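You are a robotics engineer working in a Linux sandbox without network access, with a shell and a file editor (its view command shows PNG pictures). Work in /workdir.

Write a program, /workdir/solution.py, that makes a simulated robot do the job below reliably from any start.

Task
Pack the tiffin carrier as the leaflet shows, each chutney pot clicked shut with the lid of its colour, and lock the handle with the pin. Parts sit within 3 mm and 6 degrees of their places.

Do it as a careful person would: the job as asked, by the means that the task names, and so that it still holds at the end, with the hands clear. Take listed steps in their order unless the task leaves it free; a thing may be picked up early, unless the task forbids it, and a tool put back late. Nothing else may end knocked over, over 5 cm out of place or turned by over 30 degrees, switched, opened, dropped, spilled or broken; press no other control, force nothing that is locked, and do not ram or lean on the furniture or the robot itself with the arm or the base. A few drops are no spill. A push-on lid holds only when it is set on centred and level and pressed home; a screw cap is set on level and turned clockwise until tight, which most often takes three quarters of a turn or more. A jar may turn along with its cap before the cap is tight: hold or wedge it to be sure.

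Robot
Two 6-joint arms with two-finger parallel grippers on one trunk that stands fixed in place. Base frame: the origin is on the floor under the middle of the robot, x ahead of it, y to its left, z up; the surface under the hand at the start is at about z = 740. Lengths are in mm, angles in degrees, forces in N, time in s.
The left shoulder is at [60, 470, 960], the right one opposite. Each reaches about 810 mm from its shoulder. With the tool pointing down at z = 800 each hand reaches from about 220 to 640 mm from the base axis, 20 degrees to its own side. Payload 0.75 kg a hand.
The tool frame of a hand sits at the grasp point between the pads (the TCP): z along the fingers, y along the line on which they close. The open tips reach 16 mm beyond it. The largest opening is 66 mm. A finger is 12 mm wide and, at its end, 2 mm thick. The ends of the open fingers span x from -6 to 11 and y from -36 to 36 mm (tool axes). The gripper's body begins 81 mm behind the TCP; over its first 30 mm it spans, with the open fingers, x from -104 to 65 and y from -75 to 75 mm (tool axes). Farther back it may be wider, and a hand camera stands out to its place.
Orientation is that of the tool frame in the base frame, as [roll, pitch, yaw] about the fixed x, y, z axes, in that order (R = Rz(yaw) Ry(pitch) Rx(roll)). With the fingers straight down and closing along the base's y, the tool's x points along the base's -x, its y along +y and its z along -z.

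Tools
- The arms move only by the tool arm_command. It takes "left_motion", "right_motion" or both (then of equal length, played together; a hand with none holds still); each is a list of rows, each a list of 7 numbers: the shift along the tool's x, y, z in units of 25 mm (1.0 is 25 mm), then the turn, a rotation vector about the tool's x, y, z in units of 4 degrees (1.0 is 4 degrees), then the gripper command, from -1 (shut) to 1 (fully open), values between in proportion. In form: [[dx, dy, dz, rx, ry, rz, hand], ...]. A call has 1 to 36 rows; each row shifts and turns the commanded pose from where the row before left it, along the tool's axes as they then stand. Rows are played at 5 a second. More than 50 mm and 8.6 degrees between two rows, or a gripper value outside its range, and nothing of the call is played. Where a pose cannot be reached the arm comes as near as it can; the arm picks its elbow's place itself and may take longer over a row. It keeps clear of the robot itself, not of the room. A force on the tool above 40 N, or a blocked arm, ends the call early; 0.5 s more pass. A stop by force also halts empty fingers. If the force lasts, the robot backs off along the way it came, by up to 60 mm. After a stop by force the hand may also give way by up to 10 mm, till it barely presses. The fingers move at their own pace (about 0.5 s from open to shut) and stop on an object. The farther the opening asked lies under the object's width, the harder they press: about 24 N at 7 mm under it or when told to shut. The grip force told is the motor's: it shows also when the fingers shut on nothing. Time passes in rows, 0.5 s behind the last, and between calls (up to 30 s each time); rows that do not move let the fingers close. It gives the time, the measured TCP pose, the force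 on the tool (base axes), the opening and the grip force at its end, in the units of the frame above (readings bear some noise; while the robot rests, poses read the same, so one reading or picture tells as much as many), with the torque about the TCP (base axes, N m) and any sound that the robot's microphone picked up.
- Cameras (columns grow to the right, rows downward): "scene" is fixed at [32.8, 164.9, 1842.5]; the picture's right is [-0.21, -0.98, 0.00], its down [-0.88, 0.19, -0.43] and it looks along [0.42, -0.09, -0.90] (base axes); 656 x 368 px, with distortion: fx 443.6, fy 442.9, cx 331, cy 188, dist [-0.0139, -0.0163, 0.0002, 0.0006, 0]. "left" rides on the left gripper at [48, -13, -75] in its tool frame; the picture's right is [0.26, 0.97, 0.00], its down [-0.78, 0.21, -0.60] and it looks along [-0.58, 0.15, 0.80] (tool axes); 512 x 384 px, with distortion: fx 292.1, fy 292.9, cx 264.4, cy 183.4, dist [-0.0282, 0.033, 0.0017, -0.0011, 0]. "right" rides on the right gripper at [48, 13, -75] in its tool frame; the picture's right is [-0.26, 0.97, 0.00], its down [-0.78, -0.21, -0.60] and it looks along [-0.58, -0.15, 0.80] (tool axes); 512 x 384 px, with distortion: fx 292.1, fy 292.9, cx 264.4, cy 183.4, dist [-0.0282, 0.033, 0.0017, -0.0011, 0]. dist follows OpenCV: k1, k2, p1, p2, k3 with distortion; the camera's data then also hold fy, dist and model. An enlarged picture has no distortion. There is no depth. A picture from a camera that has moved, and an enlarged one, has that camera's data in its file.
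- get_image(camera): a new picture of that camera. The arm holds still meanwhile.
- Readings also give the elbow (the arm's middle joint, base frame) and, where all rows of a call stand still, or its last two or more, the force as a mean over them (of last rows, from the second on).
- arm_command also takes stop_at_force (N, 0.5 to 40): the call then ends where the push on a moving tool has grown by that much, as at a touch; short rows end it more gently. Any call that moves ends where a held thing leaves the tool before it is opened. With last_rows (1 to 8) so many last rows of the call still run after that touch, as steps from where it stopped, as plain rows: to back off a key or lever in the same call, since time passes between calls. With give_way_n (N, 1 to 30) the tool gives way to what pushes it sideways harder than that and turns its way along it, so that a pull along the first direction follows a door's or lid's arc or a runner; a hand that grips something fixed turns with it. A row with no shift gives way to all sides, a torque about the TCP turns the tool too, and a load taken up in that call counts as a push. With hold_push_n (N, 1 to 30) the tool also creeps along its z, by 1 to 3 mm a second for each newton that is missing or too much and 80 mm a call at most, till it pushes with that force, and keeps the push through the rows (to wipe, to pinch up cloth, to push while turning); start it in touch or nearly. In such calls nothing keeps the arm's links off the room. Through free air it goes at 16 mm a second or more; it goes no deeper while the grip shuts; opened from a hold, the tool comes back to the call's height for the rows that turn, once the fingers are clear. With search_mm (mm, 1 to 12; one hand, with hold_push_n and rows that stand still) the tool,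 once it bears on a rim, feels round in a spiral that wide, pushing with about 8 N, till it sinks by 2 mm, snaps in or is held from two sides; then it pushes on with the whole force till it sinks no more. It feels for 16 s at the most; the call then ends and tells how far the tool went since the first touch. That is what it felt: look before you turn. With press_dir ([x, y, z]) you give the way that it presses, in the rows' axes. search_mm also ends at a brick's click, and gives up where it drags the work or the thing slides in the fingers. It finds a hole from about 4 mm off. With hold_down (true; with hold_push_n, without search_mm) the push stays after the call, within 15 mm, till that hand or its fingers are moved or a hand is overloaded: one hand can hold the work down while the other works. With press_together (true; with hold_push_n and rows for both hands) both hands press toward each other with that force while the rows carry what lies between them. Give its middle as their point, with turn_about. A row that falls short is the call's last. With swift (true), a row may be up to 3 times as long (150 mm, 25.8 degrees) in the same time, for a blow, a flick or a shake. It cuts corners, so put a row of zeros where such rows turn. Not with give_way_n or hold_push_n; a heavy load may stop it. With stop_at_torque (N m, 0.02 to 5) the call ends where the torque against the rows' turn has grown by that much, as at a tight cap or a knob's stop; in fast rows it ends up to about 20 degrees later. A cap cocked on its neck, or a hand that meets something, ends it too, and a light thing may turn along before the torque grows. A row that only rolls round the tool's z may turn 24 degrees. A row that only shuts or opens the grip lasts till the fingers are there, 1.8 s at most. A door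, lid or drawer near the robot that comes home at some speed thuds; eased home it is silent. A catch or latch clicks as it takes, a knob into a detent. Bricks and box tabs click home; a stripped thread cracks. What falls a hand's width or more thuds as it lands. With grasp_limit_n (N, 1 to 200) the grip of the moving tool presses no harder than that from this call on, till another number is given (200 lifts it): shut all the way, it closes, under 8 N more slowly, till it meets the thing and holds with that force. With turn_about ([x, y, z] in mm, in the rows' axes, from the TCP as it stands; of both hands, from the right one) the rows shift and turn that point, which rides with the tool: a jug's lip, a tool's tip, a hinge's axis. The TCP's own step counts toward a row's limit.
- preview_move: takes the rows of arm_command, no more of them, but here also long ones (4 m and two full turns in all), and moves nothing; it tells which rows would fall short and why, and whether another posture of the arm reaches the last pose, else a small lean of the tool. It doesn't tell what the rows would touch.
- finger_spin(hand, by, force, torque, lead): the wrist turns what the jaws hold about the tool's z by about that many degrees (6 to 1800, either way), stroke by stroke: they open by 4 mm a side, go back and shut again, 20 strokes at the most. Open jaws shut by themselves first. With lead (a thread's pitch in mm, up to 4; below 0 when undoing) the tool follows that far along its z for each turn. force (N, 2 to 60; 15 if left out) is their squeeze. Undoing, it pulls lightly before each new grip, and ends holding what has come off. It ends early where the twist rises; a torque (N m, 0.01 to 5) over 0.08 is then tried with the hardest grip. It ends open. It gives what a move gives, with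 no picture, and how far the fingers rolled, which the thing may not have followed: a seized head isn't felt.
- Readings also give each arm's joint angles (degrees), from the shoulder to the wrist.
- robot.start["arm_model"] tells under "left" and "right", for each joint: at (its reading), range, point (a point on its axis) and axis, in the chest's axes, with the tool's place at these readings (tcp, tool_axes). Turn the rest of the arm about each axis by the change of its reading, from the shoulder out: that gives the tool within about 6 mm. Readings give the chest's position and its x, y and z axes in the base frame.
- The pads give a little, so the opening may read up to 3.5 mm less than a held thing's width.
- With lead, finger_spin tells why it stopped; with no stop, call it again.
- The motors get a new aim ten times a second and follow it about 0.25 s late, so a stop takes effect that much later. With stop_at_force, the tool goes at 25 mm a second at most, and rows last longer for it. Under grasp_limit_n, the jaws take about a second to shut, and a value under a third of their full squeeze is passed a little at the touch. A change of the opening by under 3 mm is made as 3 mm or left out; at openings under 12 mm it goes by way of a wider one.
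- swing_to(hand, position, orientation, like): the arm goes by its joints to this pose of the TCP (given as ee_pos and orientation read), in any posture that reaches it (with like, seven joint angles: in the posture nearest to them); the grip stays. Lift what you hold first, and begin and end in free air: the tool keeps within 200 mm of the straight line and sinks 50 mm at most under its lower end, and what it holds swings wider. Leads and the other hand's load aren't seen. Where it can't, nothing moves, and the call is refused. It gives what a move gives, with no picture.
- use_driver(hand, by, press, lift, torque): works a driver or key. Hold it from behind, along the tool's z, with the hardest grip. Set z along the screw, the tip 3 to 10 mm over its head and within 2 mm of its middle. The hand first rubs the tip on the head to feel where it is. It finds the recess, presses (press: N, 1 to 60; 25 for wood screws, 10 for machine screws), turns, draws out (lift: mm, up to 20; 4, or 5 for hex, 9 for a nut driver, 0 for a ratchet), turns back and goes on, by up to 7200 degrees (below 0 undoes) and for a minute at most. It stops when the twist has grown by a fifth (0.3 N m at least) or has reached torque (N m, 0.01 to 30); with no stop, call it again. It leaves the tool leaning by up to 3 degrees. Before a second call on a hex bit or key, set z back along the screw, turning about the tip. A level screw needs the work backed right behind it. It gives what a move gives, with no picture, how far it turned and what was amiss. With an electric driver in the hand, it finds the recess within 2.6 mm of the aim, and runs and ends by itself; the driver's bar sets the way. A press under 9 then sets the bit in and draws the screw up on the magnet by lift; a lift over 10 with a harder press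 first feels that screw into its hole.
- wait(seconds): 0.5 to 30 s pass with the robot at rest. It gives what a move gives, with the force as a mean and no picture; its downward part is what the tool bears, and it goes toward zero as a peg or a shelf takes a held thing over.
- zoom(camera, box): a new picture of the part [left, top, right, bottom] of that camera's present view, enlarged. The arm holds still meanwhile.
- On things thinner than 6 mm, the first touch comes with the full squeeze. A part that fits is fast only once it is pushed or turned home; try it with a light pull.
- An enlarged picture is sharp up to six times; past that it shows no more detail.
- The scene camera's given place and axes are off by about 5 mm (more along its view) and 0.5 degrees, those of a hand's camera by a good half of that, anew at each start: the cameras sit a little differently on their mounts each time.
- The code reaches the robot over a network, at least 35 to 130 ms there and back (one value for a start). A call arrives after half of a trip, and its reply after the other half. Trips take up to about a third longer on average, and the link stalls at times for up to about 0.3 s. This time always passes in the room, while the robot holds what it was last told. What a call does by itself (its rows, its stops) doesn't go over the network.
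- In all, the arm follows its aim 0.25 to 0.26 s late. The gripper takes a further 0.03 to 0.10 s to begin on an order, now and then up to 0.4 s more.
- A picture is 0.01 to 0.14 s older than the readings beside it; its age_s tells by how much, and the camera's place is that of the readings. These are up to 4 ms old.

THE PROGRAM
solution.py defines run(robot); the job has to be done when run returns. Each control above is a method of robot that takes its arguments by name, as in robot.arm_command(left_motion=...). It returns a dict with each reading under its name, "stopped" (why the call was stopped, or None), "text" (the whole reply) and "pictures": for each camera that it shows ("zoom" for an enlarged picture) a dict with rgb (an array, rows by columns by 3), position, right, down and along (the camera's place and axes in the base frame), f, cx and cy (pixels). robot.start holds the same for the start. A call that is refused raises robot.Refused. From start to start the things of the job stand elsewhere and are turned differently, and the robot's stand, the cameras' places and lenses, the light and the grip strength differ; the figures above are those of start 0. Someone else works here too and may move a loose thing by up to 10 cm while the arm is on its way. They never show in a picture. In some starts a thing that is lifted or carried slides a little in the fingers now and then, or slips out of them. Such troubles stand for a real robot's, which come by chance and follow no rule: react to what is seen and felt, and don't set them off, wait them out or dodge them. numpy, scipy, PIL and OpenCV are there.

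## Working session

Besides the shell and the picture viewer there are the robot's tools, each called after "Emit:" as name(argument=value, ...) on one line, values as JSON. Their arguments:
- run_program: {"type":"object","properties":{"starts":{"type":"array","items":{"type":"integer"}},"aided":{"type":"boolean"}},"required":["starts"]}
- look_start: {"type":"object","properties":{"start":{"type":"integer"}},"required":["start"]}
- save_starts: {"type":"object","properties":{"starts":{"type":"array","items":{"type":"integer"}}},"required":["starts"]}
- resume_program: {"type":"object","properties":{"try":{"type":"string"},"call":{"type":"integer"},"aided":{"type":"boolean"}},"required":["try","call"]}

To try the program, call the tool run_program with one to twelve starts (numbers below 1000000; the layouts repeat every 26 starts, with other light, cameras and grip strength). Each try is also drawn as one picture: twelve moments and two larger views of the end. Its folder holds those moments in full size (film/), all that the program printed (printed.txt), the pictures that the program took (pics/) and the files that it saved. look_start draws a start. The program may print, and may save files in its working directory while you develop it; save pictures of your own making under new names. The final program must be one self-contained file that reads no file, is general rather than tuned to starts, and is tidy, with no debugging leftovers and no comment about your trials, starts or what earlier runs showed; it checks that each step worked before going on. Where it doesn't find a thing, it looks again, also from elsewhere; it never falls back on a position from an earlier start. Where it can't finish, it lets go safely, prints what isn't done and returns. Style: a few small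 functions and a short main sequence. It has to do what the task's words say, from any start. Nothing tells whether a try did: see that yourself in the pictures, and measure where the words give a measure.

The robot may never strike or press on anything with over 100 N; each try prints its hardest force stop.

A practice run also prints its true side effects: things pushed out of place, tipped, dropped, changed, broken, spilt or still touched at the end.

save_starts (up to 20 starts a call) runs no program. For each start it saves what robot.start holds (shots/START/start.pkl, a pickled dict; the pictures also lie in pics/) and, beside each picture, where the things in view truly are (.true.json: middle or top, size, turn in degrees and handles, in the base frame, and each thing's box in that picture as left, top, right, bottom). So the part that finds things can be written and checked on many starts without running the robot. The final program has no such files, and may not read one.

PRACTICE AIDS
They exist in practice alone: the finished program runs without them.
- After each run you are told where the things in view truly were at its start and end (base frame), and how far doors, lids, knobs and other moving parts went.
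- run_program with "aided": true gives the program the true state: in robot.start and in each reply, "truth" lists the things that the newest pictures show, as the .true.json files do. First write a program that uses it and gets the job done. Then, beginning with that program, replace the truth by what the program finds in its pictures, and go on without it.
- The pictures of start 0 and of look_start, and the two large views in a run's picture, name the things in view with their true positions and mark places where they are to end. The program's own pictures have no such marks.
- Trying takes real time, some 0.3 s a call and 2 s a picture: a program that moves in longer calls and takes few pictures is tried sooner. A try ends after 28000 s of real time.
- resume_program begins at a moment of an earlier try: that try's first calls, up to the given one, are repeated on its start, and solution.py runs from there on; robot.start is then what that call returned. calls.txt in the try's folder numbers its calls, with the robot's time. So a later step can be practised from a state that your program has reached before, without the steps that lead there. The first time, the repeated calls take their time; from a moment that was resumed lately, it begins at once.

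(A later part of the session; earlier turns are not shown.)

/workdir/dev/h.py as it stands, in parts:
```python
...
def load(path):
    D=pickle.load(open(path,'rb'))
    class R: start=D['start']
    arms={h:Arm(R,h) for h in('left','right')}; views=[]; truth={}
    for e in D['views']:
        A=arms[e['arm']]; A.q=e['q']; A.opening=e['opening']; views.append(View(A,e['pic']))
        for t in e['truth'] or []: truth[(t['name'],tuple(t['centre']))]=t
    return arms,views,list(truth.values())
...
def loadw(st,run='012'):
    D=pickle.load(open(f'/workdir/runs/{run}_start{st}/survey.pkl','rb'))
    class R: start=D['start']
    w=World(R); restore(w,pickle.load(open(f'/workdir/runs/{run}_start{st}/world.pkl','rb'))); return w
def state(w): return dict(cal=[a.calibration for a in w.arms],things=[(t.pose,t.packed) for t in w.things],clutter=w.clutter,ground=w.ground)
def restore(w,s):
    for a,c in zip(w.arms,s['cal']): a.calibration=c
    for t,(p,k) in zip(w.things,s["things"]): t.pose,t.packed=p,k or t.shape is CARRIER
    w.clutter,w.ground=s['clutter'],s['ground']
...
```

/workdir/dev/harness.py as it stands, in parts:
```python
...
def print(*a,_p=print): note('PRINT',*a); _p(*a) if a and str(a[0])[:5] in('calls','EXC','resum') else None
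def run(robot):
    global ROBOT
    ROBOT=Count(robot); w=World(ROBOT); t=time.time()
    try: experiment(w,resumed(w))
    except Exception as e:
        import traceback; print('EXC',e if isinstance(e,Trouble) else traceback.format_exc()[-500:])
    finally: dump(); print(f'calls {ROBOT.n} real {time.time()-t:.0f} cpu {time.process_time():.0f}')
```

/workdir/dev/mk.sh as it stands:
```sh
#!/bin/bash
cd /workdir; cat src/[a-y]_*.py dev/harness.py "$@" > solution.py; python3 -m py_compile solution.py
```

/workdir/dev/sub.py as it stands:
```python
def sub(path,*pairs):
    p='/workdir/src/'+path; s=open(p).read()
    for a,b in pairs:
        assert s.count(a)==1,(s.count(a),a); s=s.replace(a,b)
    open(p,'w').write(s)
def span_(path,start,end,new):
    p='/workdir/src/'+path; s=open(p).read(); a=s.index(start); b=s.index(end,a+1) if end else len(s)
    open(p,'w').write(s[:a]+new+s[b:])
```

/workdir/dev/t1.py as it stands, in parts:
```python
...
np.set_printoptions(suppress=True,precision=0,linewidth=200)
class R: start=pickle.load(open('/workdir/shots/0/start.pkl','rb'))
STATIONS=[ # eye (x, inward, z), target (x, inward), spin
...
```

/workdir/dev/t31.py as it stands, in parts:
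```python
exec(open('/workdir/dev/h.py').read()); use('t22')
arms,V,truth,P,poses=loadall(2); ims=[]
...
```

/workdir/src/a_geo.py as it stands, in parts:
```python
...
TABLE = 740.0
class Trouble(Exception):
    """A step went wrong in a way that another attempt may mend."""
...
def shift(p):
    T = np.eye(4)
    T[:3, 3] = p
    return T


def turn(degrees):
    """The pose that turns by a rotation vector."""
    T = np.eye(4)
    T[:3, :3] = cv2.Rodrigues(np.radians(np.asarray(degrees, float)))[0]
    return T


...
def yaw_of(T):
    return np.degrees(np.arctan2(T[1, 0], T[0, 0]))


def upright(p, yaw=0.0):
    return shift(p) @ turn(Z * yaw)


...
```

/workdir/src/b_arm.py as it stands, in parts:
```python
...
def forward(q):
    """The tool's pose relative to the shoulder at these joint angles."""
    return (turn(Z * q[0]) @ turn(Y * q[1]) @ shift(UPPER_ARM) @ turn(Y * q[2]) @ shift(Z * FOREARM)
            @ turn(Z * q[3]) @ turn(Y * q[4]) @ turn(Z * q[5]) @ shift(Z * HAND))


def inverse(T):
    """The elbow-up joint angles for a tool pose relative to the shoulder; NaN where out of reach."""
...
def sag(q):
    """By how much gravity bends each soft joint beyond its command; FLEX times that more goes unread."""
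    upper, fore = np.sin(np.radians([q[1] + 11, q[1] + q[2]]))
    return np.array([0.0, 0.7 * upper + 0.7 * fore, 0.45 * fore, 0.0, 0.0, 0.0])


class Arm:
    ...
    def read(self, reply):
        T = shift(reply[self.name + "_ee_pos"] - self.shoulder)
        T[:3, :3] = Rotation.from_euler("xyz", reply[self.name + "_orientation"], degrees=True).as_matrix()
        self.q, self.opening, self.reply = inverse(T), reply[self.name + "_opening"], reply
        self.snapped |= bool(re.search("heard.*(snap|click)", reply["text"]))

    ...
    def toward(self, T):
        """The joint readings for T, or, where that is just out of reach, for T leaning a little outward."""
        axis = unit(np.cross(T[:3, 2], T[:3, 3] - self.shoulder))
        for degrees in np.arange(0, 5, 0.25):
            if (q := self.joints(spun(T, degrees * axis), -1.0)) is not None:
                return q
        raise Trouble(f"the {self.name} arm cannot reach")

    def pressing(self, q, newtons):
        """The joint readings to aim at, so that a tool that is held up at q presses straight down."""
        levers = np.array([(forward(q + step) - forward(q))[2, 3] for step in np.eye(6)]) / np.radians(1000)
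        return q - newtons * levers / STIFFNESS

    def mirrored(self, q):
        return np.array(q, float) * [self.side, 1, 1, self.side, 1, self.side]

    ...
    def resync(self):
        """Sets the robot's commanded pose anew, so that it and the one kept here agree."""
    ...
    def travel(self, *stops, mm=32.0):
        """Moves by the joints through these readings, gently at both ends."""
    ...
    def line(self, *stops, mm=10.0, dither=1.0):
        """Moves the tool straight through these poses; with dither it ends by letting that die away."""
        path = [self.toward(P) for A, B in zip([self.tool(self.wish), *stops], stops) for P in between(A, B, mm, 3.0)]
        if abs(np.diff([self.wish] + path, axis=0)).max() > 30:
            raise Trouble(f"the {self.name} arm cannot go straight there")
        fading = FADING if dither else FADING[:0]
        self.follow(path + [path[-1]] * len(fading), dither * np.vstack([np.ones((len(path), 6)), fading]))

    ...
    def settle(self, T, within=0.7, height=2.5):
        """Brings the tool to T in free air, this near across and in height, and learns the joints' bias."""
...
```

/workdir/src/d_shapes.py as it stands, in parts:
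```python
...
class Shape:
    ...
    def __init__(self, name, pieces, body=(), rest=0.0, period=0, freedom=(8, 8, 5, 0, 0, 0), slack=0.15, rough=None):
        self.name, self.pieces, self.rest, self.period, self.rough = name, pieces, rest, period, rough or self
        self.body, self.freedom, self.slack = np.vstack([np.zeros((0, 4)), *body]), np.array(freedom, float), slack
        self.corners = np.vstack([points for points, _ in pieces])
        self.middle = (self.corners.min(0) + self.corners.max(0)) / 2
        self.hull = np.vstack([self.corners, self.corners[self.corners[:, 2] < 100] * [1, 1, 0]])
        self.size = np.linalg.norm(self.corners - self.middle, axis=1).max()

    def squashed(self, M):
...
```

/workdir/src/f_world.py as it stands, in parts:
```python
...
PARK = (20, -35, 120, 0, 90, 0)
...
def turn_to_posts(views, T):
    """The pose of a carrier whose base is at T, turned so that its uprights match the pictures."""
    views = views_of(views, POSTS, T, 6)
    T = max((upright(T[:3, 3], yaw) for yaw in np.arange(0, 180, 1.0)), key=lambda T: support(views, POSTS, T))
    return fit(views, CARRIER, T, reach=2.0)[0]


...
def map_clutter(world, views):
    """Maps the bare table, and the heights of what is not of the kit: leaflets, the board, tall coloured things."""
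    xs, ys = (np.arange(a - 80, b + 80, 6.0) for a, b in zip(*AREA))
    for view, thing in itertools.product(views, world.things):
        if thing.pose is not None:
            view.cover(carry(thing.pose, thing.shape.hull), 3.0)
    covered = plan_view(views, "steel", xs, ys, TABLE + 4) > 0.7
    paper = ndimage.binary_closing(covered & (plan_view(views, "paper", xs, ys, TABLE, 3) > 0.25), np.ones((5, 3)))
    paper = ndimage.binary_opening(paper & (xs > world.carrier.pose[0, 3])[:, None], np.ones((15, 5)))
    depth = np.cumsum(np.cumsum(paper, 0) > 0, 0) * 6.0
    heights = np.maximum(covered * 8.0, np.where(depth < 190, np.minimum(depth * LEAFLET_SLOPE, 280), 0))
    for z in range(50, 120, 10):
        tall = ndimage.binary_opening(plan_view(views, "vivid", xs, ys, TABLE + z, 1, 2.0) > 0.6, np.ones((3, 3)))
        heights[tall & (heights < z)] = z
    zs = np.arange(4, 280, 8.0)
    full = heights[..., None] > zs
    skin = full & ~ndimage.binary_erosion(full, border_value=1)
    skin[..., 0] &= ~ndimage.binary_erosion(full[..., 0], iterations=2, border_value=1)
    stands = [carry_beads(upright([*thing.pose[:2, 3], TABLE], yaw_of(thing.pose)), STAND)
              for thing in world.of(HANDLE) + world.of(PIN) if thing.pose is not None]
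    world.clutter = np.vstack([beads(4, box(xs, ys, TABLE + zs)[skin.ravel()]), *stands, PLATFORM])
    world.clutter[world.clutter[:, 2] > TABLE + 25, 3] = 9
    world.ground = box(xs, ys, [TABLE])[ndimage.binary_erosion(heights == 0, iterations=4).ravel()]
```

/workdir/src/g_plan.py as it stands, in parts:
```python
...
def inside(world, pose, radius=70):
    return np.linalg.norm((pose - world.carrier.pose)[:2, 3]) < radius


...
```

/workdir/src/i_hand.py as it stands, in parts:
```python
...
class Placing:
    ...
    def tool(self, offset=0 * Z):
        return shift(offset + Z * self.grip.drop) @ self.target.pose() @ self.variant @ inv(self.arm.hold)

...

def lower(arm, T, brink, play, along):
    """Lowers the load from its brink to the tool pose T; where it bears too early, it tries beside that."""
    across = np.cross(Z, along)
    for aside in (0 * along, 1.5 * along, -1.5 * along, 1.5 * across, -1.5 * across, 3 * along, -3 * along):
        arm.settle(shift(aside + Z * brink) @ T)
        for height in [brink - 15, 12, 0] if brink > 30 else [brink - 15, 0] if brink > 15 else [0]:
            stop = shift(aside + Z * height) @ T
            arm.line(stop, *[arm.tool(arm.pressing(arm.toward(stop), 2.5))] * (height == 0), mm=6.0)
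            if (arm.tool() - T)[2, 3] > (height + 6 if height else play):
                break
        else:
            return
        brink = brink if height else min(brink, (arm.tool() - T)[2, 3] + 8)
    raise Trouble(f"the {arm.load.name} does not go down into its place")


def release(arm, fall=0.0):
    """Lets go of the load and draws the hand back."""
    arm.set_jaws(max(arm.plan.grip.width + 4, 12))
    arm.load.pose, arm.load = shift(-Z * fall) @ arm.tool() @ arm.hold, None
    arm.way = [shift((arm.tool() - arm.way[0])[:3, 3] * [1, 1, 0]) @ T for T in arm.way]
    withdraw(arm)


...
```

Emit:
run_program(starts=[0,2,3,6,7,9,12,8], aided=true)

```text
start 0: the program ran to its end; ended at 215 s after 90 calls; force stops 0; side effects: tf tin0 is still touched; picture: runs/022_start0/film.png
truly, at the start (base frame, mm): tiffin carrier middle [545.0, 80.0, 827.0], turned -90.0 degrees; ribbed tin middle [397.0, 255.0, 764.0], turned 171.0 degrees; three well tin middle [407.0, 454.0, 764.0], turned -120.0 degrees; quartered tin middle [625.0, 411.0, 764.0], turned -175.0 degrees; cheela roll middle [712.0, -301.0, 753.0], turned -41.0 degrees; cheela roll middle [521.0, -383.0, 753.0], turned 14.0 degrees; cheela roll middle [503.0, -182.0, 761.0], turned -91.0 degrees; laddoo middle [385.0, -310.0, 764.0], turned -90.0 degrees; laddoo middle [330.0, -128.0, 756.0], turned -4.0 degrees; laddoo middle [555.0, -310.0, 764.0], turned -90.0 degrees; laddoo middle [562.0, -226.0, 764.0], turned -90.0 degrees; green chutney pot middle [493.0, -45.0, 753.0], turned 96.0 degrees; red chutney pot middle [408.0, -68.0, 753.0], turned 149.0 degrees; green chutney pot middle [317.0, -278.0, 753.0], turned 2.0 degrees; tiffin lid middle [562.0, 246.0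, 749.0], turned -87.0 degrees; carrying handle middle [410.0, 59.0, 786.0], turned -90.0 degrees
truly, at the end (base frame, mm): tiffin carrier middle [545.0, 80.0, 827.0], turned -90.0 degrees; ribbed tin middle [545.0, 81.0, 906.0], turned -90.0 degrees; three well tin middle [407.0, 454.0, 764.0], turned -120.0 degrees; quartered tin middle [625.0, 411.0, 764.0], turned -175.0 degrees; cheela roll middle [712.0, -301.0, 753.0], turned -41.0 degrees; cheela roll middle [521.0, -383.0, 753.0], turned 14.0 degrees; cheela roll middle [503.0, -182.0, 761.0], turned -91.0 degrees; laddoo middle [385.0, -310.0, 764.0], turned -90.0 degrees; laddoo middle [330.0, -128.0, 756.0], turned -4.0 degrees; laddoo middle [555.0, -310.0, 764.0], turned -90.0 degrees; laddoo middle [562.0, -226.0, 764.0], turned -90.0 degrees; green chutney pot middle [493.0, -45.0, 753.0], turned 96.0 degrees; red chutney pot middle [408.0, -68.0, 753.0], turned 149.0 degrees; green chutney pot middle [317.0, -278.0, 753.0], turned 2.0 degrees; tiffin lid middle [562.0, 246.0, 749.0], turned -87.0 degrees; carrying handle middle [410.0, 59.0, 786.0], turned -90.0 degrees
EXC ^^^^^^^^^^^^^^^^^^^^^^^^^^^^^^^^^^^^^^^^^^^^^^^^^^^^^^^^^^^^^^^^^^^^^^^^^^^^^^^^^^^^^^^^^^^
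  File "solution.py", line 1697, in lower
    try: _lower(arm,T,brink,play,along)
         ~~~~~~^^^^^^^^^^^^^^^^^^^^^^^^
  File "solution.py", line 1364, in lower
    arm.line(stop, *[arm.tool(arm.pressing(arm.toward(stop), 2.5))] * (height == 0), mm=6.0)
                    ~~~~~~~~~~~~~~~~~~~~~~~~~~~~~~~~~~~~~~~~~~~~~~~~^~~~~~~~~~~~~~~
TypeError: can't multiply sequence by non-int of type 'numpy.bool'

calls 90 real 273 cpu 42

start 2: the program ran to its end; ended at 231 s after 93 calls; force stops 0; side effects: tf tin0 is still touched; picture: runs/022_start2/film.png
truly, at the start (base frame, mm): tiffin carrier middle [487.0, 76.0, 827.0], turned -93.0 degrees; ribbed tin middle [360.0, 260.0, 764.0], turned -90.0 degrees; three well tin middle [376.0, 463.0, 764.0], turned -88.0 degrees; quartered tin middle [555.0, 456.0, 764.0], turned -172.0 degrees; cheela roll middle [274.0, -194.0, 753.0], turned -97.0 degrees; cheela roll middle [400.0, -271.0, 761.0], turned -94.0 degrees; cheela roll middle [426.0, -362.0, 758.0], turned -52.0 degrees; laddoo middle [335.0, -310.0, 764.0], turned -90.0 degrees; laddoo middle [684.0, -335.0, 756.0], turned -80.0 degrees; laddoo middle [505.0, -310.0, 764.0], turned -90.0 degrees; laddoo middle [547.0, -123.0, 756.0], turned -140.0 degrees; green chutney pot middle [373.0, -76.0, 753.0], turned 161.0 degrees; red chutney pot middle [550.0, -39.0, 753.0], turned -104.0 degrees; green chutney pot middle [305.0, -64.0, 753.0], turned -65.0 degrees; tiffin lid middle [516.0, 273.0, 749.0], turned -94.0 degrees; carrying handle middle [350.0, 63.0, 786.0], turned -97.0 degrees
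truly, at the end (base frame, mm): tiffin carrier middle [487.0, 76.0, 827.0], turned -93.0 degrees; ribbed tin middle [488.0, 74.0, 909.0], turned -92.0 degrees; three well tin middle [376.0, 463.0, 764.0], turned -88.0 degrees; quartered tin middle [555.0, 456.0, 764.0], turned -172.0 degrees; cheela roll middle [274.0, -194.0, 753.0], turned -97.0 degrees; cheela roll middle [400.0, -271.0, 761.0], turned -94.0 degrees; cheela roll middle [426.0, -362.0, 758.0], turned -52.0 degrees; laddoo middle [335.0, -310.0, 764.0], turned -90.0 degrees; laddoo middle [684.0, -335.0, 756.0], turned -80.0 degrees; laddoo middle [505.0, -310.0, 764.0], turned -90.0 degrees; laddoo middle [547.0, -123.0, 756.0], turned -140.0 degrees; green chutney pot middle [373.0, -76.0, 753.0], turned 161.0 degrees; green chutney pot middle [305.0, -64.0, 753.0], turned -65.0 degrees; tiffin lid middle [516.0, 273.0, 749.0], turned -94.0 degrees; carrying handle middle [350.0, 63.0, 786.0], turned -97.0 degrees; tiffin pin middle [301.0, 68.0, 763.0], turned -7.0 degrees
EXC ^^^^^^^^^^^^^^^^^^^^^^^^^^^^^^^^^^^^^^^^^^^^^^^^^^^^^^^^^^^^^^^^^^^^^^^^^^^^^^^^^^^^^^^^^^^
  File "solution.py", line 1697, in lower
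    try: _lower(arm,T,brink,play,along)
         ~~~~~~^^^^^^^^^^^^^^^^^^^^^^^^
  File "solution.py", line 1364, in lower
    arm.line(stop, *[arm.tool(arm.pressing(arm.toward(stop), 2.5))] * (height == 0), mm=6.0)
                    ~~~~~~~~~~~~~~~~~~~~~~~~~~~~~~~~~~~~~~~~~~~~~~~~^~~~~~~~~~~~~~~
TypeError: can't multiply sequence by non-int of type 'numpy.bool'

calls 93 real 285 cpu 42

start 3: the program ran to its end; ended at 227 s after 90 calls; force stops 0; side effects: tf tin0 is still touched; picture: runs/022_start3/film.png
truly, at the start (base frame, mm): tiffin carrier middle [481.0, 177.0, 827.0], turned -88.0 degrees; ribbed tin middle [364.0, 365.0, 764.0], turned -90.0 degrees; three well tin middle [335.0, 547.0, 764.0], turned -94.0 degrees; quartered tin middle [540.0, 536.0, 764.0], turned 35.0 degrees; cheela roll middle [552.0, -40.0, 753.0], turned -109.0 degrees; cheela roll middle [358.0, -109.0, 761.0], turned 170.0 degrees; cheela roll middle [301.0, -181.0, 761.0], turned -153.0 degrees; laddoo middle [332.0, -280.0, 756.0], turned 40.0 degrees; laddoo middle [588.0, -117.0, 756.0], turned 126.0 degrees; laddoo middle [505.0, -210.0, 764.0], turned -90.0 degrees; laddoo middle [637.0, -263.0, 756.0], turned -77.0 degrees; green chutney pot middle [413.0, 55.0, 753.0], turned 3.0 degrees; red chutney pot middle [478.0, 56.0, 753.0], turned 98.0 degrees; green chutney pot middle [319.0, -28.0, 753.0], turned -161.0 degrees; tiffin lid middle [507.0, 354.0, 749.0], turned -87.0 degrees; carrying handle middle [339.0, 157.0, 786.0], turned -92.0 degrees
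truly, at the end (base frame, mm): tiffin carrier middle [481.0, 177.0, 827.0], turned -88.0 degrees; ribbed tin middle [482.0, 178.0, 908.0], turned -87.0 degrees; three well tin middle [335.0, 547.0, 764.0], turned -94.0 degrees; quartered tin middle [540.0, 536.0, 764.0], turned 35.0 degrees; cheela roll middle [552.0, -40.0, 753.0], turned -109.0 degrees; cheela roll middle [358.0, -109.0, 761.0], turned 170.0 degrees; cheela roll middle [301.0, -181.0, 761.0], turned -153.0 degrees; laddoo middle [332.0, -280.0, 756.0], turned 40.0 degrees; laddoo middle [588.0, -117.0, 756.0], turned 126.0 degrees; laddoo middle [505.0, -210.0, 764.0], turned -90.0 degrees; laddoo middle [637.0, -263.0, 756.0], turned -77.0 degrees; green chutney pot middle [413.0, 55.0, 753.0], turned 3.0 degrees; red chutney pot middle [478.0, 56.0, 753.0], turned 98.0 degrees; green chutney pot middle [319.0, -28.0, 753.0], turned -161.0 degrees; tiffin lid middle [507.0, 354.0, 749.0], turned -87.0 degrees; carrying handle middle [339.0, 157.0, 786.0], turned -92.0 degrees
EXC ^^^^^^^^^^^^^^^^^^^^^^^^^^^^^^^^^^^^^^^^^^^^^^^^^^^^^^^^^^^^^^^^^^^^^^^^^^^^^^^^^^^^^^^^^^^
  File "solution.py", line 1697, in lower
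    try: _lower(arm,T,brink,play,along)
         ~~~~~~^^^^^^^^^^^^^^^^^^^^^^^^
  File "solution.py", line 1364, in lower
    arm.line(stop, *[arm.tool(arm.pressing(arm.toward(stop), 2.5))] * (height == 0), mm=6.0)
                    ~~~~~~~~~~~~~~~~~~~~~~~~~~~~~~~~~~~~~~~~~~~~~~~~^~~~~~~~~~~~~~~
TypeError: can't multiply sequence by non-int of type 'numpy.bool'

calls 90 real 279 cpu 45

start 6: the program ran to its end; ended at 215 s after 90 calls; force stops 0; side effects: tf tin0 is still touched; picture: runs/022_start6/film.png
truly, at the start (base frame, mm): tiffin carrier middle [482.0, 139.0, 827.0], turned -90.0 degrees; ribbed tin middle [345.0, 326.0, 764.0], turned -54.0 degrees; three well tin middle [370.0, 518.0, 764.0], turned -88.0 degrees; quartered tin middle [692.0, 412.0, 764.0], turned -7.0 degrees; cheela roll middle [320.0, -330.0, 753.0], turned -10.0 degrees; cheela roll middle [421.0, -164.0, 761.0], turned -38.0 degrees; cheela roll middle [505.0, -180.0, 761.0], turned -7.0 degrees; laddoo middle [326.0, -254.0, 764.0], turned -91.0 degrees; laddoo middle [430.0, -332.0, 756.0], turned -67.0 degrees; laddoo middle [445.0, -66.0, 756.0], turned 78.0 degrees; laddoo middle [610.0, -211.0, 756.0], turned -93.0 degrees; green chutney pot middle [330.0, -60.0, 753.0], turned -80.0 degrees; red chutney pot middle [388.0, -38.0, 753.0], turned -78.0 degrees; green chutney pot middle [457.0, 13.0, 753.0], turned 84.0 degrees; tiffin lid middle [518.0, 302.0, 749.0], turned -90.0 degrees; carrying handle middle [360.0, 109.0, 786.0], turned -90.0 degrees
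truly, at the end (base frame, mm): tiffin carrier middle [482.0, 139.0, 827.0], turned -90.0 degrees; ribbed tin middle [483.0, 140.0, 909.0], turned -86.0 degrees; three well tin middle [370.0, 518.0, 764.0], turned -88.0 degrees; quartered tin middle [692.0, 412.0, 764.0], turned -7.0 degrees; cheela roll middle [320.0, -330.0, 753.0], turned -10.0 degrees; cheela roll middle [421.0, -164.0, 761.0], turned -38.0 degrees; cheela roll middle [505.0, -180.0, 761.0], turned -7.0 degrees; laddoo middle [326.0, -254.0, 764.0], turned -91.0 degrees; laddoo middle [430.0, -332.0, 756.0], turned -67.0 degrees; laddoo middle [445.0, -66.0, 756.0], turned 78.0 degrees; laddoo middle [610.0, -211.0, 756.0], turned -93.0 degrees; green chutney pot middle [330.0, -60.0, 753.0], turned -80.0 degrees; red chutney pot middle [388.0, -38.0, 753.0], turned -78.0 degrees; green chutney pot middle [457.0, 13.0, 753.0], turned 84.0 degrees; tiffin lid middle [518.0, 302.0, 749.0], turned -90.0 degrees; carrying handle middle [360.0, 109.0, 786.0], turned -90.0 degrees
EXC ^^^^^^^^^^^^^^^^^^^^^^^^^^^^^^^^^^^^^^^^^^^^^^^^^^^^^^^^^^^^^^^^^^^^^^^^^^^^^^^^^^^^^^^^^^^
  File "solution.py", line 1697, in lower
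    try: _lower(arm,T,brink,play,along)
         ~~~~~~^^^^^^^^^^^^^^^^^^^^^^^^
  File "solution.py", line 1364, in lower
    arm.line(stop, *[arm.tool(arm.pressing(arm.toward(stop), 2.5))] * (height == 0), mm=6.0)
                    ~~~~~~~~~~~~~~~~~~~~~~~~~~~~~~~~~~~~~~~~~~~~~~~~^~~~~~~~~~~~~~~
TypeError: can't multiply sequence by non-int of type 'numpy.bool'

calls 90 real 277 cpu 45

start 7: the program ran to its end; ended at 226 s after 92 calls; force stops 0; side effects: tf tin0 is still touched; picture: runs/022_start7/film.png
truly, at the start (base frame, mm): tiffin carrier middle [482.0, 116.0, 827.0], turned -88.0 degrees; ribbed tin middle [348.0, 304.0, 764.0], turned -88.0 degrees; three well tin middle [369.0, 494.0, 764.0], turned 3.0 degrees; quartered tin middle [633.0, 494.0, 764.0], turned -59.0 degrees; cheela roll middle [311.0, -103.0, 753.0], turned 172.0 degrees; cheela roll middle [267.0, -295.0, 753.0], turned -90.0 degrees; cheela roll middle [444.0, -324.0, 753.0], turned 23.0 degrees; laddoo middle [705.0, -185.0, 756.0], turned 163.0 degrees; laddoo middle [600.0, -115.0, 756.0], turned 88.0 degrees; laddoo middle [309.0, -375.0, 756.0], turned -136.0 degrees; laddoo middle [512.0, -176.0, 764.0], turned -90.0 degrees; green chutney pot middle [541.0, -69.0, 753.0], turned 147.0 degrees; red chutney pot middle [296.0, -21.0, 753.0], turned 92.0 degrees; green chutney pot middle [475.0, -65.0, 753.0], turned 49.0 degrees; tiffin lid middle [506.0, 305.0, 749.0], turned -91.0 degrees; carrying handle middle [357.0, 100.0, 786.0], turned -96.0 degrees
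truly, at the end (base frame, mm): tiffin carrier middle [482.0, 116.0, 827.0], turned -88.0 degrees; ribbed tin middle [482.0, 115.0, 907.0], turned -88.0 degrees; three well tin middle [369.0, 494.0, 764.0], turned 3.0 degrees; quartered tin middle [633.0, 494.0, 764.0], turned -59.0 degrees; cheela roll middle [311.0, -103.0, 753.0], turned 172.0 degrees; cheela roll middle [267.0, -295.0, 753.0], turned -90.0 degrees; cheela roll middle [444.0, -324.0, 753.0], turned 23.0 degrees; laddoo middle [705.0, -185.0, 756.0], turned 163.0 degrees; laddoo middle [600.0, -115.0, 756.0], turned 88.0 degrees; laddoo middle [512.0, -176.0, 764.0], turned -90.0 degrees; green chutney pot middle [541.0, -69.0, 753.0], turned 147.0 degrees; red chutney pot middle [296.0, -21.0, 753.0], turned 92.0 degrees; green chutney pot middle [475.0, -65.0, 753.0], turned 49.0 degrees; tiffin lid middle [506.0, 305.0, 749.0], turned -91.0 degrees; carrying handle middle [357.0, 100.0, 786.0], turned -96.0 degrees; tiffin pin middle [308.0, 105.0, 763.0], turned -6.0 degrees
EXC ^^^^^^^^^^^^^^^^^^^^^^^^^^^^^^^^^^^^^^^^^^^^^^^^^^^^^^^^^^^^^^^^^^^^^^^^^^^^^^^^^^^^^^^^^^^
  File "solution.py", line 1697, in lower
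    try: _lower(arm,T,brink,play,along)
         ~~~~~~^^^^^^^^^^^^^^^^^^^^^^^^
  File "solution.py", line 1364, in lower
    arm.line(stop, *[arm.tool(arm.pressing(arm.toward(stop), 2.5))] * (height == 0), mm=6.0)
                    ~~~~~~~~~~~~~~~~~~~~~~~~~~~~~~~~~~~~~~~~~~~~~~~~^~~~~~~~~~~~~~~
TypeError: can't multiply sequence by non-int of type 'numpy.bool'

calls 92 real 288 cpu 43

start 9: the program ran to its end; ended at 298 s after 126 calls; force stops 0; side effects: tf tin0 is still touched; picture: runs/022_start9/film.png
truly, at the start (base frame, mm): tiffin carrier middle [508.0, 108.0, 827.0], turned -95.0 degrees; ribbed tin middle [371.0, 329.0, 764.0], turned -95.0 degrees; three well tin middle [355.0, 525.0, 764.0], turned 12.0 degrees; quartered tin middle [646.0, 490.0, 764.0], turned 163.0 degrees; cheela roll middle [266.0, -144.0, 753.0], turned 90.0 degrees; cheela roll middle [451.0, -153.0, 761.0], turned 68.0 degrees; cheela roll middle [535.0, -55.0, 753.0], turned -179.0 degrees; laddoo middle [298.0, -363.0, 756.0], turned -59.0 degrees; laddoo middle [410.0, -260.0, 764.0], turned -90.0 degrees; laddoo middle [627.0, -322.0, 756.0], turned 158.0 degrees; laddoo middle [327.0, -21.0, 756.0], turned -79.0 degrees; green chutney pot middle [345.0, -78.0, 753.0], turned -33.0 degrees; red chutney pot middle [273.0, -24.0, 753.0], turned -147.0 degrees; green chutney pot middle [633.0, -238.0, 753.0], turned -22.0 degrees; tiffin lid middle [518.0, 302.0, 749.0], turned -90.0 degrees; carrying handle middle [364.0, 119.0, 786.0], turned -85.0 degrees
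truly, at the end (base frame, mm): tiffin carrier middle [508.0, 108.0, 827.0], turned -95.0 degrees; ribbed tin middle [508.0, 109.0, 908.0], turned 86.0 degrees; three well tin middle [355.0, 525.0, 764.0], turned 12.0 degrees; quartered tin middle [646.0, 490.0, 764.0], turned 163.0 degrees; cheela roll middle [266.0, -144.0, 753.0], turned 90.0 degrees; cheela roll middle [451.0, -153.0, 761.0], turned 68.0 degrees; cheela roll middle [535.0, -55.0, 753.0], turned -179.0 degrees; laddoo middle [298.0, -363.0, 756.0], turned -59.0 degrees; laddoo middle [410.0, -260.0, 764.0], turned -90.0 degrees; laddoo middle [627.0, -322.0, 756.0], turned 158.0 degrees; laddoo middle [327.0, -21.0, 756.0], turned -79.0 degrees; green chutney pot middle [345.0, -78.0, 753.0], turned -33.0 degrees; red chutney pot middle [273.0, -24.0, 753.0], turned -147.0 degrees; green chutney pot middle [633.0, -238.0, 753.0], turned -22.0 degrees; tiffin lid middle [518.0, 302.0, 749.0], turned -90.0 degrees; carrying handle middle [364.0, 119.0, 786.0], turned -85.0 degrees
EXC ^^^^^^^^^^^^^^^^^^^^^^^^^^^^^^^^^^^^^^^^^^^^^^^^^^^^^^^^^^^^^^^^^^^^^^^^^^^^^^^^^^^^^^^^^^^
  File "solution.py", line 1697, in lower
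    try: _lower(arm,T,brink,play,along)
         ~~~~~~^^^^^^^^^^^^^^^^^^^^^^^^
  File "solution.py", line 1364, in lower
    arm.line(stop, *[arm.tool(arm.pressing(arm.toward(stop), 2.5))] * (height == 0), mm=6.0)
                    ~~~~~~~~~~~~~~~~~~~~~~~~~~~~~~~~~~~~~~~~~~~~~~~~^~~~~~~~~~~~~~~
TypeError: can't multiply sequence by non-int of type 'numpy.bool'

calls 126 real 319 cpu 47

start 12: the program ran to its end; ended at 215 s after 89 calls; force stops 0; side effects: tf tin0 is still touched; picture: runs/022_start12/film.png
truly, at the start (base frame, mm): tiffin carrier middle [539.0, 135.0, 827.0], turned -85.0 degrees; ribbed tin middle [414.0, 309.0, 764.0], turned -87.0 degrees; three well tin middle [389.0, 516.0, 764.0], turned -94.0 degrees; quartered tin middle [700.0, 499.0, 764.0], turned 80.0 degrees; cheela roll middle [431.0, -166.0, 761.0], turned 122.0 degrees; cheela roll middle [501.0, 13.0, 753.0], turned 13.0 degrees; cheela roll middle [544.0, -146.0, 761.0], turned -40.0 degrees; laddoo middle [385.0, -260.0, 764.0], turned -90.0 degrees; laddoo middle [672.0, -320.0, 756.0], turned -147.0 degrees; laddoo middle [728.0, -212.0, 756.0], turned -110.0 degrees; laddoo middle [644.0, -199.0, 756.0], turned 121.0 degrees; green chutney pot middle [472.0, -334.0, 753.0], turned 68.0 degrees; red chutney pot middle [444.0, -42.0, 753.0], turned 1.0 degrees; green chutney pot middle [350.0, -60.0, 753.0], turned -156.0 degrees; tiffin lid middle [569.0, 325.0, 749.0], turned -88.0 degrees; carrying handle middle [410.0, 109.0, 786.0], turned -90.0 degrees
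truly, at the end (base frame, mm): tiffin carrier middle [539.0, 135.0, 827.0], turned -85.0 degrees; ribbed tin middle [539.0, 137.0, 910.0], turned -84.0 degrees; three well tin middle [389.0, 516.0, 764.0], turned -94.0 degrees; quartered tin middle [700.0, 499.0, 764.0], turned 80.0 degrees; cheela roll middle [431.0, -166.0, 761.0], turned 122.0 degrees; cheela roll middle [501.0, 13.0, 753.0], turned 13.0 degrees; cheela roll middle [544.0, -146.0, 761.0], turned -40.0 degrees; laddoo middle [385.0, -260.0, 764.0], turned -90.0 degrees; laddoo middle [672.0, -320.0, 756.0], turned -147.0 degrees; laddoo middle [728.0, -212.0, 756.0], turned -110.0 degrees; laddoo middle [644.0, -199.0, 756.0], turned 121.0 degrees; green chutney pot middle [472.0, -334.0, 753.0], turned 68.0 degrees; red chutney pot middle [444.0, -42.0, 753.0], turned 1.0 degrees; green chutney pot middle [350.0, -60.0, 753.0], turned -156.0 degrees; tiffin lid middle [569.0, 325.0, 749.0], turned -88.0 degrees; carrying handle middle [410.0, 109.0, 786.0], turned -90.0 degrees
EXC ^^^^^^^^^^^^^^^^^^^^^^^^^^^^^^^^^^^^^^^^^^^^^^^^^^^^^^^^^^^^^^^^^^^^^^^^^^^^^^^^^^^^^^^^^^^
  File "solution.py", line 1697, in lower
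    try: _lower(arm,T,brink,play,along)
         ~~~~~~^^^^^^^^^^^^^^^^^^^^^^^^
  File "solution.py", line 1364, in lower
    arm.line(stop, *[arm.tool(arm.pressing(arm.toward(stop), 2.5))] * (height == 0), mm=6.0)
                    ~~~~~~~~~~~~~~~~~~~~~~~~~~~~~~~~~~~~~~~~~~~~~~~~^~~~~~~~~~~~~~~
TypeError: can't multiply sequence by non-int of type 'numpy.bool'

calls 89 real 274 cpu 42

start 8: the program ran to its end; ended at 220 s after 90 calls; force stops 0; side effects: tf tin0 is still touched; picture: runs/022_start8/film.png
truly, at the start (base frame, mm): tiffin carrier middle [479.0, 241.0, 827.0], turned -94.0 degrees; ribbed tin middle [356.0, 415.0, 764.0], turned -87.0 degrees; three well tin middle [362.0, 628.0, 764.0], turned -91.0 degrees; quartered tin middle [549.0, 579.0, 764.0], turned 91.0 degrees; cheela roll middle [362.0, -251.0, 753.0], turned 36.0 degrees; cheela roll middle [403.0, -145.0, 761.0], turned -170.0 degrees; cheela roll middle [469.0, -82.0, 761.0], turned 19.0 degrees; laddoo middle [305.0, -165.0, 764.0], turned -91.0 degrees; laddoo middle [529.0, 16.0, 756.0], turned 174.0 degrees; laddoo middle [475.0, -169.0, 764.0], turned -91.0 degrees; laddoo middle [458.0, 26.0, 756.0], turned 111.0 degrees; green chutney pot middle [394.0, 21.0, 753.0], turned -89.0 degrees; red chutney pot middle [340.0, 63.0, 753.0], turned -104.0 degrees; green chutney pot middle [273.0, 26.0, 753.0], turned -32.0 degrees; tiffin lid middle [518.0, 402.0, 749.0], turned -90.0 degrees; carrying handle middle [344.0, 216.0, 786.0], turned -87.0 degrees
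truly, at the end (base frame, mm): tiffin carrier middle [479.0, 241.0, 827.0], turned -94.0 degrees; ribbed tin middle [479.0, 240.0, 908.0], turned -94.0 degrees; three well tin middle [362.0, 628.0, 764.0], turned -91.0 degrees; quartered tin middle [549.0, 579.0, 764.0], turned 91.0 degrees; cheela roll middle [362.0, -251.0, 753.0], turned 36.0 degrees; cheela roll middle [403.0, -145.0, 761.0], turned -170.0 degrees; cheela roll middle [469.0, -82.0, 761.0], turned 19.0 degrees; laddoo middle [305.0, -165.0, 764.0], turned -91.0 degrees; laddoo middle [475.0, -169.0, 764.0], turned -91.0 degrees; laddoo middle [458.0, 26.0, 756.0], turned 111.0 degrees; green chutney pot middle [394.0, 21.0, 753.0], turned -89.0 degrees; red chutney pot middle [340.0, 63.0, 753.0], turned -104.0 degrees; green chutney pot middle [273.0, 26.0, 753.0], turned -32.0 degrees; tiffin lid middle [518.0, 402.0, 749.0], turned -90.0 degrees; carrying handle middle [344.0, 216.0, 786.0], turned -87.0 degrees; tiffin pin middle [294.0, 213.0, 763.0], turned 3.0 degrees
EXC ^^^^^^^^^^^^^^^^^^^^^^^^^^^^^^^^^^^^^^^^^^^^^^^^^^^^^^^^^^^^^^^^^^^^^^^^^^^^^^^^^^^^^^^^^^^
  File "solution.py", line 1697, in lower
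    try: _lower(arm,T,brink,play,along)
         ~~~~~~^^^^^^^^^^^^^^^^^^^^^^^^
  File "solution.py", line 1364, in lower
    arm.line(stop, *[arm.tool(arm.pressing(arm.toward(stop), 2.5))] * (height == 0), mm=6.0)
                    ~~~~~~~~~~~~~~~~~~~~~~~~~~~~~~~~~~~~~~~~~~~~~~~~^~~~~~~~~~~~~~~
TypeError: can't multiply sequence by non-int of type 'numpy.bool'

calls 90 real 280 cpu 47
```

```bash
cd /workdir && grep -hE "MISSING" runs/022_*/notes.txt | tr '\n' ' '; echo; grep -vE "fit#.* hand " runs/022_start9/notes.txt | cut -c1-170 | head -30; tail -12 tmp/mem.txt | head -4
python3 - <<'E'
import sys; sys.path.insert(0,'dev')
from sub import *
span_('i_hand.py','def lower','def release','''def lower(arm, T, brink, play, along):
    """Lowers the load from its brink to the tool pose T; where it bears too early, it tries beside that."""
    across = np.cross(Z, along)
    for aside in (0 * along, 1.5 * along, -1.5 * along, 1.5 * across, -1.5 * across, 3 * along, -3 * along):
        arm.settle(shift(aside + Z * brink) @ T)
        for height in [brink - 15, 12, 0] if brink > 30 else [brink - 15, 0] if brink > 15 else [0]:
            stops = [shift(aside + Z * height) @ T]
            if not height:
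                stops.append(arm.tool(arm.pressing(arm.toward(stops[0]), 2.5)))
            arm.line(*stops, mm=6.0)
            if (arm.tool() - T)[2, 3] > (height + 6 if height else play):
                break
        else:
            return
        brink = brink if height else min(brink, (arm.tool() - T)[2, 3] + 8)
    raise Trouble(f"the {arm.load.name} does not go down into its place")


''')
E
cat >> dev/h.py <<'E'
def loadck(run,ck=None):
    class R: start=pickle.load(open('/workdir/shots/0/start.pkl','rb'))
    fs=sorted(glob.glob(f'/workdir/runs/{run}/ck_*.pkl')); s=pickle.load(open(fs[0] if ck is None else f'/workdir/runs/{run}/ck_{ck:04d}.pkl','rb'))
    w=World(R); restore(w,s); return w
def layout(st):
    return loadck({3:'022_start3',6:'022_start6',7:'022_start7',9:'022_start9',12:'022_start12'}[st]) if st in(3,6,7,9,12) else loadw(st) if st<13 else loadck(sorted(glob.glob(f'/workdir/runs/*_start{st}'))[0].split('/')[-1])
E
cat > dev/mock.py <<'E'
# smoke test: ideal arms, blind fits; argv: layout, chance of trouble
exec(open('/workdir/dev/h.py').read())
st,chance=int(sys.argv[1]),float(sys.argv[2]); rng=np.random.default_rng(int(sys.argv[3]) if len(sys.argv)>3 else 0)
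class Fake:
    class Refused(Exception): pass
    def __init__(s):
        s.start=pickle.load(open('/workdir/shots/0/start.pkl','rb')); s.r={k:v for k,v in s.start.items() if k!='pictures'}; s.T={}; s.n=0; s.rows=0
    def put(s,h,T):
        a=W.arms[h=='right']; s.T[h]=T; q=inverse(T)
        assert np.isfinite(q).all()
        M=forward(q+sag(q)); s.r[h+'_ee_pos']=M[:3,3]+a.shoulder; s.r[h+'_orientation']=Rotation.from_matrix(M[:3,:3]).as_euler('xyz',degrees=True); s.r['stopped']=None; s.n+=1
        s.r['text']='heard: snap' if sys._getframe(3).f_code.co_name=='press' else ''
        return dict(s.r)
    def swing_to(s,hand,position,like,orientation):
        T=shift(position-W.arms[hand=='right'].shoulder); T[:3,:3]=Rotation.from_euler('xyz',orientation,degrees=True).as_matrix(); return s.put(hand,T)
    def arm_command(s,left_motion=None,right_motion=None,**o):
        h='left' if left_motion else 'right'; T=s.T[h]; rows=left_motion or right_motion; assert len(rows)<=36; s.rows+=len(rows)+2.5
        for r in np.array(rows):
            if np.linalg.norm(r[:3])*25>50 or np.linalg.norm(r[3:6])*4>8.6: print('REFUSED',r); raise s.Refused('row')
            T=T@shift(r[:3]*25)@turn(r[3:6]*4)
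        s.r[h+'_opening']=max((r[6]+1)*33,30); out=s.put(h,T)
        if W.arms[h=='right'].load and rng.random()<chance/3: out['stopped']='slip'
        return out
    def zoom(s,camera,box): s.n+=1; return dict(pictures=dict(zoom=dict(rgb=np.zeros((384,512,3),np.uint8),f=292.,cx=256,cy=192)))
R=Fake(); W0=layout(st); _World=World
def World(r):
    global W; W=_World(r); return W
def survey(w):
    restore(w,state(W0))
    for a in w.arms: a.resync(); a.travel(a.mirrored(PARK))
_fit=fit
def fit(views,shape,T,*a,**k):
    _fit(views[:1],shape,T,*a,**k) if rng.random()<0.1 else 0
    return T,(0.0 if rng.random()<chance else 1.0)
LAST={}; _fa=find_again
def find_again(w,th): LAST[th]=th.pose if th.pose is not None else LAST[th]; _fa(w,th)
def identify(w,views):
    for t,p in LAST.items():
        if t.pose is None: t.pose=upright([*p[:2,3],TABLE+t.shape.rest],yaw_of(p)) if not inside(w,p) else t.home
t=time.time(); run(R); print(R.n,'calls',R.rows/5,'s',time.time()-t)
E
(python3 dev/mock.py 8 0.05 > tmp/m1.txt 2>&1 &); python3 dev/mock.py 3 0 2>&1 | tail; sleep 45; tail -30 tmp/m1.txt
```

```text
[69] MISSING [] [69] MISSING [] [69] MISSING [] [69] MISSING [] [69] MISSING [] [69] MISSING [] [69] MISSING [] [69] MISSING [] 
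[69] checkpoint survey t 127.00
[69] MISSING []
[69] PLAN ribbed tin left 0.05 l0 t0 d0 [371.5 329.7 740. ] -> [508.5 109.8 746. ]
[73]   fit#0 ribbed tin  0.83 [0.  1.  0.6] [ 0.   0.  -0.2]
[77]   fit#1 ribbed tin  0.81 [-0.1  1.5  0.7] [ 0.   0.  -0.1]
[79]   jaws 0.00 -> 2.40 F 32.80 miss [ 0.5  1.1 -0.1] [ 0.4  1.1 -0.1]
[83] checkpoint holding ribbed tin t 195.50
[85] PRINT the left arm stopped: stopped in row 6 (left hand): the held thing left the tool; the commanded pose is now the measured one
[87]   jaws 66.00 -> 66.00 F 0.00 miss [0.8 0.2 0.8] [0.7 0.3 0.7]
[90]   jaws 66.00 -> 66.00 F 0.00 miss [-0.2  1.6 -1.7] [-0.1  1.6 -1.6]
[93]   jaws 66.00 -> 66.00 F 0.00 miss [0.5 1.2 1.2] [0.5 1.2 1.1]
[94] FOUND ribbed tin [299.3 338.5 740.2] [([299.0, 338.0, 764.0], 0)]
[96]   jaws 66.00 -> 66.00 F 0.10 miss [ 1.8  1.6 -3.4] [ 1.6  1.6 -3.4]
[99]   jaws 66.00 -> 66.00 F 0.00 miss [0.  1.4 1.4] [0.  1.4 1.2]
[102]   jaws 66.00 -> 66.00 F 0.00 miss [0.3 1.1 0.2] [0.3 1.1 0.2]
[103]   fit#33 carrier  0.95 [ 0.1 -0.4 -0. ] [0.  0.  0.1]
[103] PLAN ribbed tin left 0.06 l0 t0 d0 [299.3 338.5 740.2] -> [508.7 109.5 746. ]
[107]   fit#34 ribbed tin  0.65 [ 0.4 -0.3  0.6] [0. 0. 0.]
[111]   fit#35 ribbed tin  0.85 [-0.1 -0.5  0.2] [0. 0. 0.]
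[113]   jaws 0.00 -> 2.40 F 33.40 miss [-0.   0.7  0.2] [-0.   0.7  0.1]
[117] checkpoint holding ribbed tin t 263.70
[121]   fit#38 carrier  1.00 [-0.3 -0.3  0. ] [0. 0. 0.]
[123]   fit#40 carrier  0.95 [ 0.3  0.1 -0. ] [ 0.  0. -0.]
[126]   lower calls 3 [ -0.4   0.2 137.2]
[126] PRINT EXC ^^^^^^^^^^^^^^^^^^^^^^^^^^^^^^^^^^^^^^^^^^^^^^^^^^^^^^^^^^^^^^^^^^^^^^^^^^^^^^^^^^^^^^^^^^^
  File "solution.py", line 1697, in lower
    try: _lower(arm,T,brink,play,along)
         ~~~~~~^^^^^^^^^^^^^^^^^^^^^^^^
  File "solution.py", line 1364, in lower
    arm.line(stop, *[arm.tool(arm.pressing(arm.toward(stop), 2.5))] * (height == 0), mm=6.0)
14:28:09 Mem: 3984 1981 1781 13 447 2002 1 8.51 3.07 1.29 15/169 6504
14:28:29 Mem: 3984 1944 1829 13 437 2040 1 9.84 3.73 1.54 17/169 6511
14:28:49 Mem: 3984 1955 1827 13 427 2028 1 11.11 4.41 1.82 18/169 6518
14:29:09 Mem: 3984 2009 1779 13 423 1975 1 11.62 4.97 2.06 13/169 6525
The carrier is packed and its handle is locked.
706 calls 1905.2 s 99.38488125801086
the ribbed tin is not where it was
the left arm stopped: slip
the left arm stopped: slip
the right arm stopped: slip
the left arm stopped: slip
the carrier is not where it was
the red pot is not where it was
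the green lid is not to be seen in its place
Traceback (most recent call last):
  File "/workdir/dev/mock.py", line 40, in <module>
    t=time.time(); run(R); print(R.n,'calls',R.rows/5,'s',time.time()-t)
                   ~~~^^^
  File "/workdir/src/j_job.py", line 137, in run
    pack(world, shape, target)
    ~~~~^^^^^^^^^^^^^^^^^^^^^^
  File "/workdir/src/j_job.py", line 111, in pack
    find_again(world, thing)
    ~~~~~~~~~~^^^^^^^^^^^^^^
  File "/workdir/dev/mock.py", line 36, in find_again
    def find_again(w,th): LAST[th]=th.pose if th.pose is not None else LAST[th]; _fa(w,th)
                                                                                 ~~~^^^^^^
  File "/workdir/src/h_look.py", line 169, in find_again
    thing.pose = find_in_carrier(world, thing, views, last)
                 ~~~~~~~~~~~~~~~^^^^^^^^^^^^^^^^^^^^^^^^^^^
  File "/workdir/src/h_look.py", line 156, in find_in_carrier
    options += [settled(T) for T in candidates(views, shape, 1, others * (shape.size < 45), area, top.pose[2, 3] + height)]
                                                                ~~~~~~~^~~~~~~~~~~~~~~~~~~
TypeError: can't multiply sequence by non-int of type 'numpy.bool'
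```

```bash
cd /workdir && sed -i -E 's/([a-z.]*shape)\.size < 45/\1.small/g; s/([a-z.]*shape)\.size > 45/not \1.small/g' src/*.py && python3 - <<'E'
import sys; sys.path.insert(0,'dev')
from sub import *
sub('d_shapes.py',('''        self.size = np.linalg.norm(self.corners - self.middle, axis=1).max()
''','''        self.size = float(np.linalg.norm(self.corners - self.middle, axis=1).max())
        self.small = self.size < 45
'''))
E
grep -n "small" src/*.py | cut -c1-150; (python3 dev/mock.py 8 0.05 > tmp/m1.txt 2>&1 &); python3 dev/mock.py 6 0.1 1 2>&1 | tail -40 | sort | uniq -c; sleep 30; sort tmp/m1.txt | uniq -c
```

```text
src/d_shapes.py:75:        self.small = self.size < 45
src/g_plan.py:106:    top = world.carrier.pose[2, 3] + POST_TOP + 12 + shape.rest * (shape.small) - pose[2, 3]
src/g_plan.py:107:    if not shape.small:
src/g_plan.py:199:    if best.grip and (best.risk < least + 0.5 or not thing.shape.small):
src/h_look.py:153:    floor = TIN_FLOOR + shape.rest if shape.small else SEAT if top is world.carrier else PITCH
src/h_look.py:156:        options += [settled(T) for T in candidates(views, shape, 1, others * (shape.small), area, top.pose[2, 3] + height)]
src/i_hand.py:58:    sight_load(arm, arm.look(), fresh=not packed or thing.shape.small)
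src/j_job.py:38:    pose, share = fit([into_tin(world, view) if shape.small else view], shape.plain() if shape in (HANDLE, PIN) else shape,
src/j_job.py:112:                if thing.pose is None or shape.small or not inside(world, thing.pose):
      1 451 calls 964.3 s 40.29872727394104
      1 Stopped: the three-well tin could not be packed. Not packed: three-well tin, quartered tin, tiffin lid, handle, pin, laddoo, laddoo, laddoo, laddoo, green pot, green pot, red pot, green lid, green lid, red lid
      4 no grip reaches the three-well tin
      1 the carrier is not where it was
      1 the cheela roll is not to be seen in its place
      3 the cheela roll is not where it was
      1 the left arm stopped: slip
      1 the three-well tin is not where it was
```

```bash
cd /workdir && sed -i 's/(shape.small)/shape.small/' src/*.py; sleep 60; sort tmp/m1.txt | uniq -c; dev/mk.sh dev/e1.py; pgrep -f mock.py
```

```text
      1 1436 calls 3250.5 s 128.76735377311707
      1 The carrier is packed and its handle is locked.
      5 the carrier is not where it was
      2 the green lid cannot be set down as it is held
      1 the green lid is not to be seen in its place
      2 the laddoo is not where it was
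     10 the left arm stopped: slip
      1 the red lid is not where it was
      1 the red pot is not where it was
      1 the ribbed tin is not where it was
      1 the right arm stopped: slip
```

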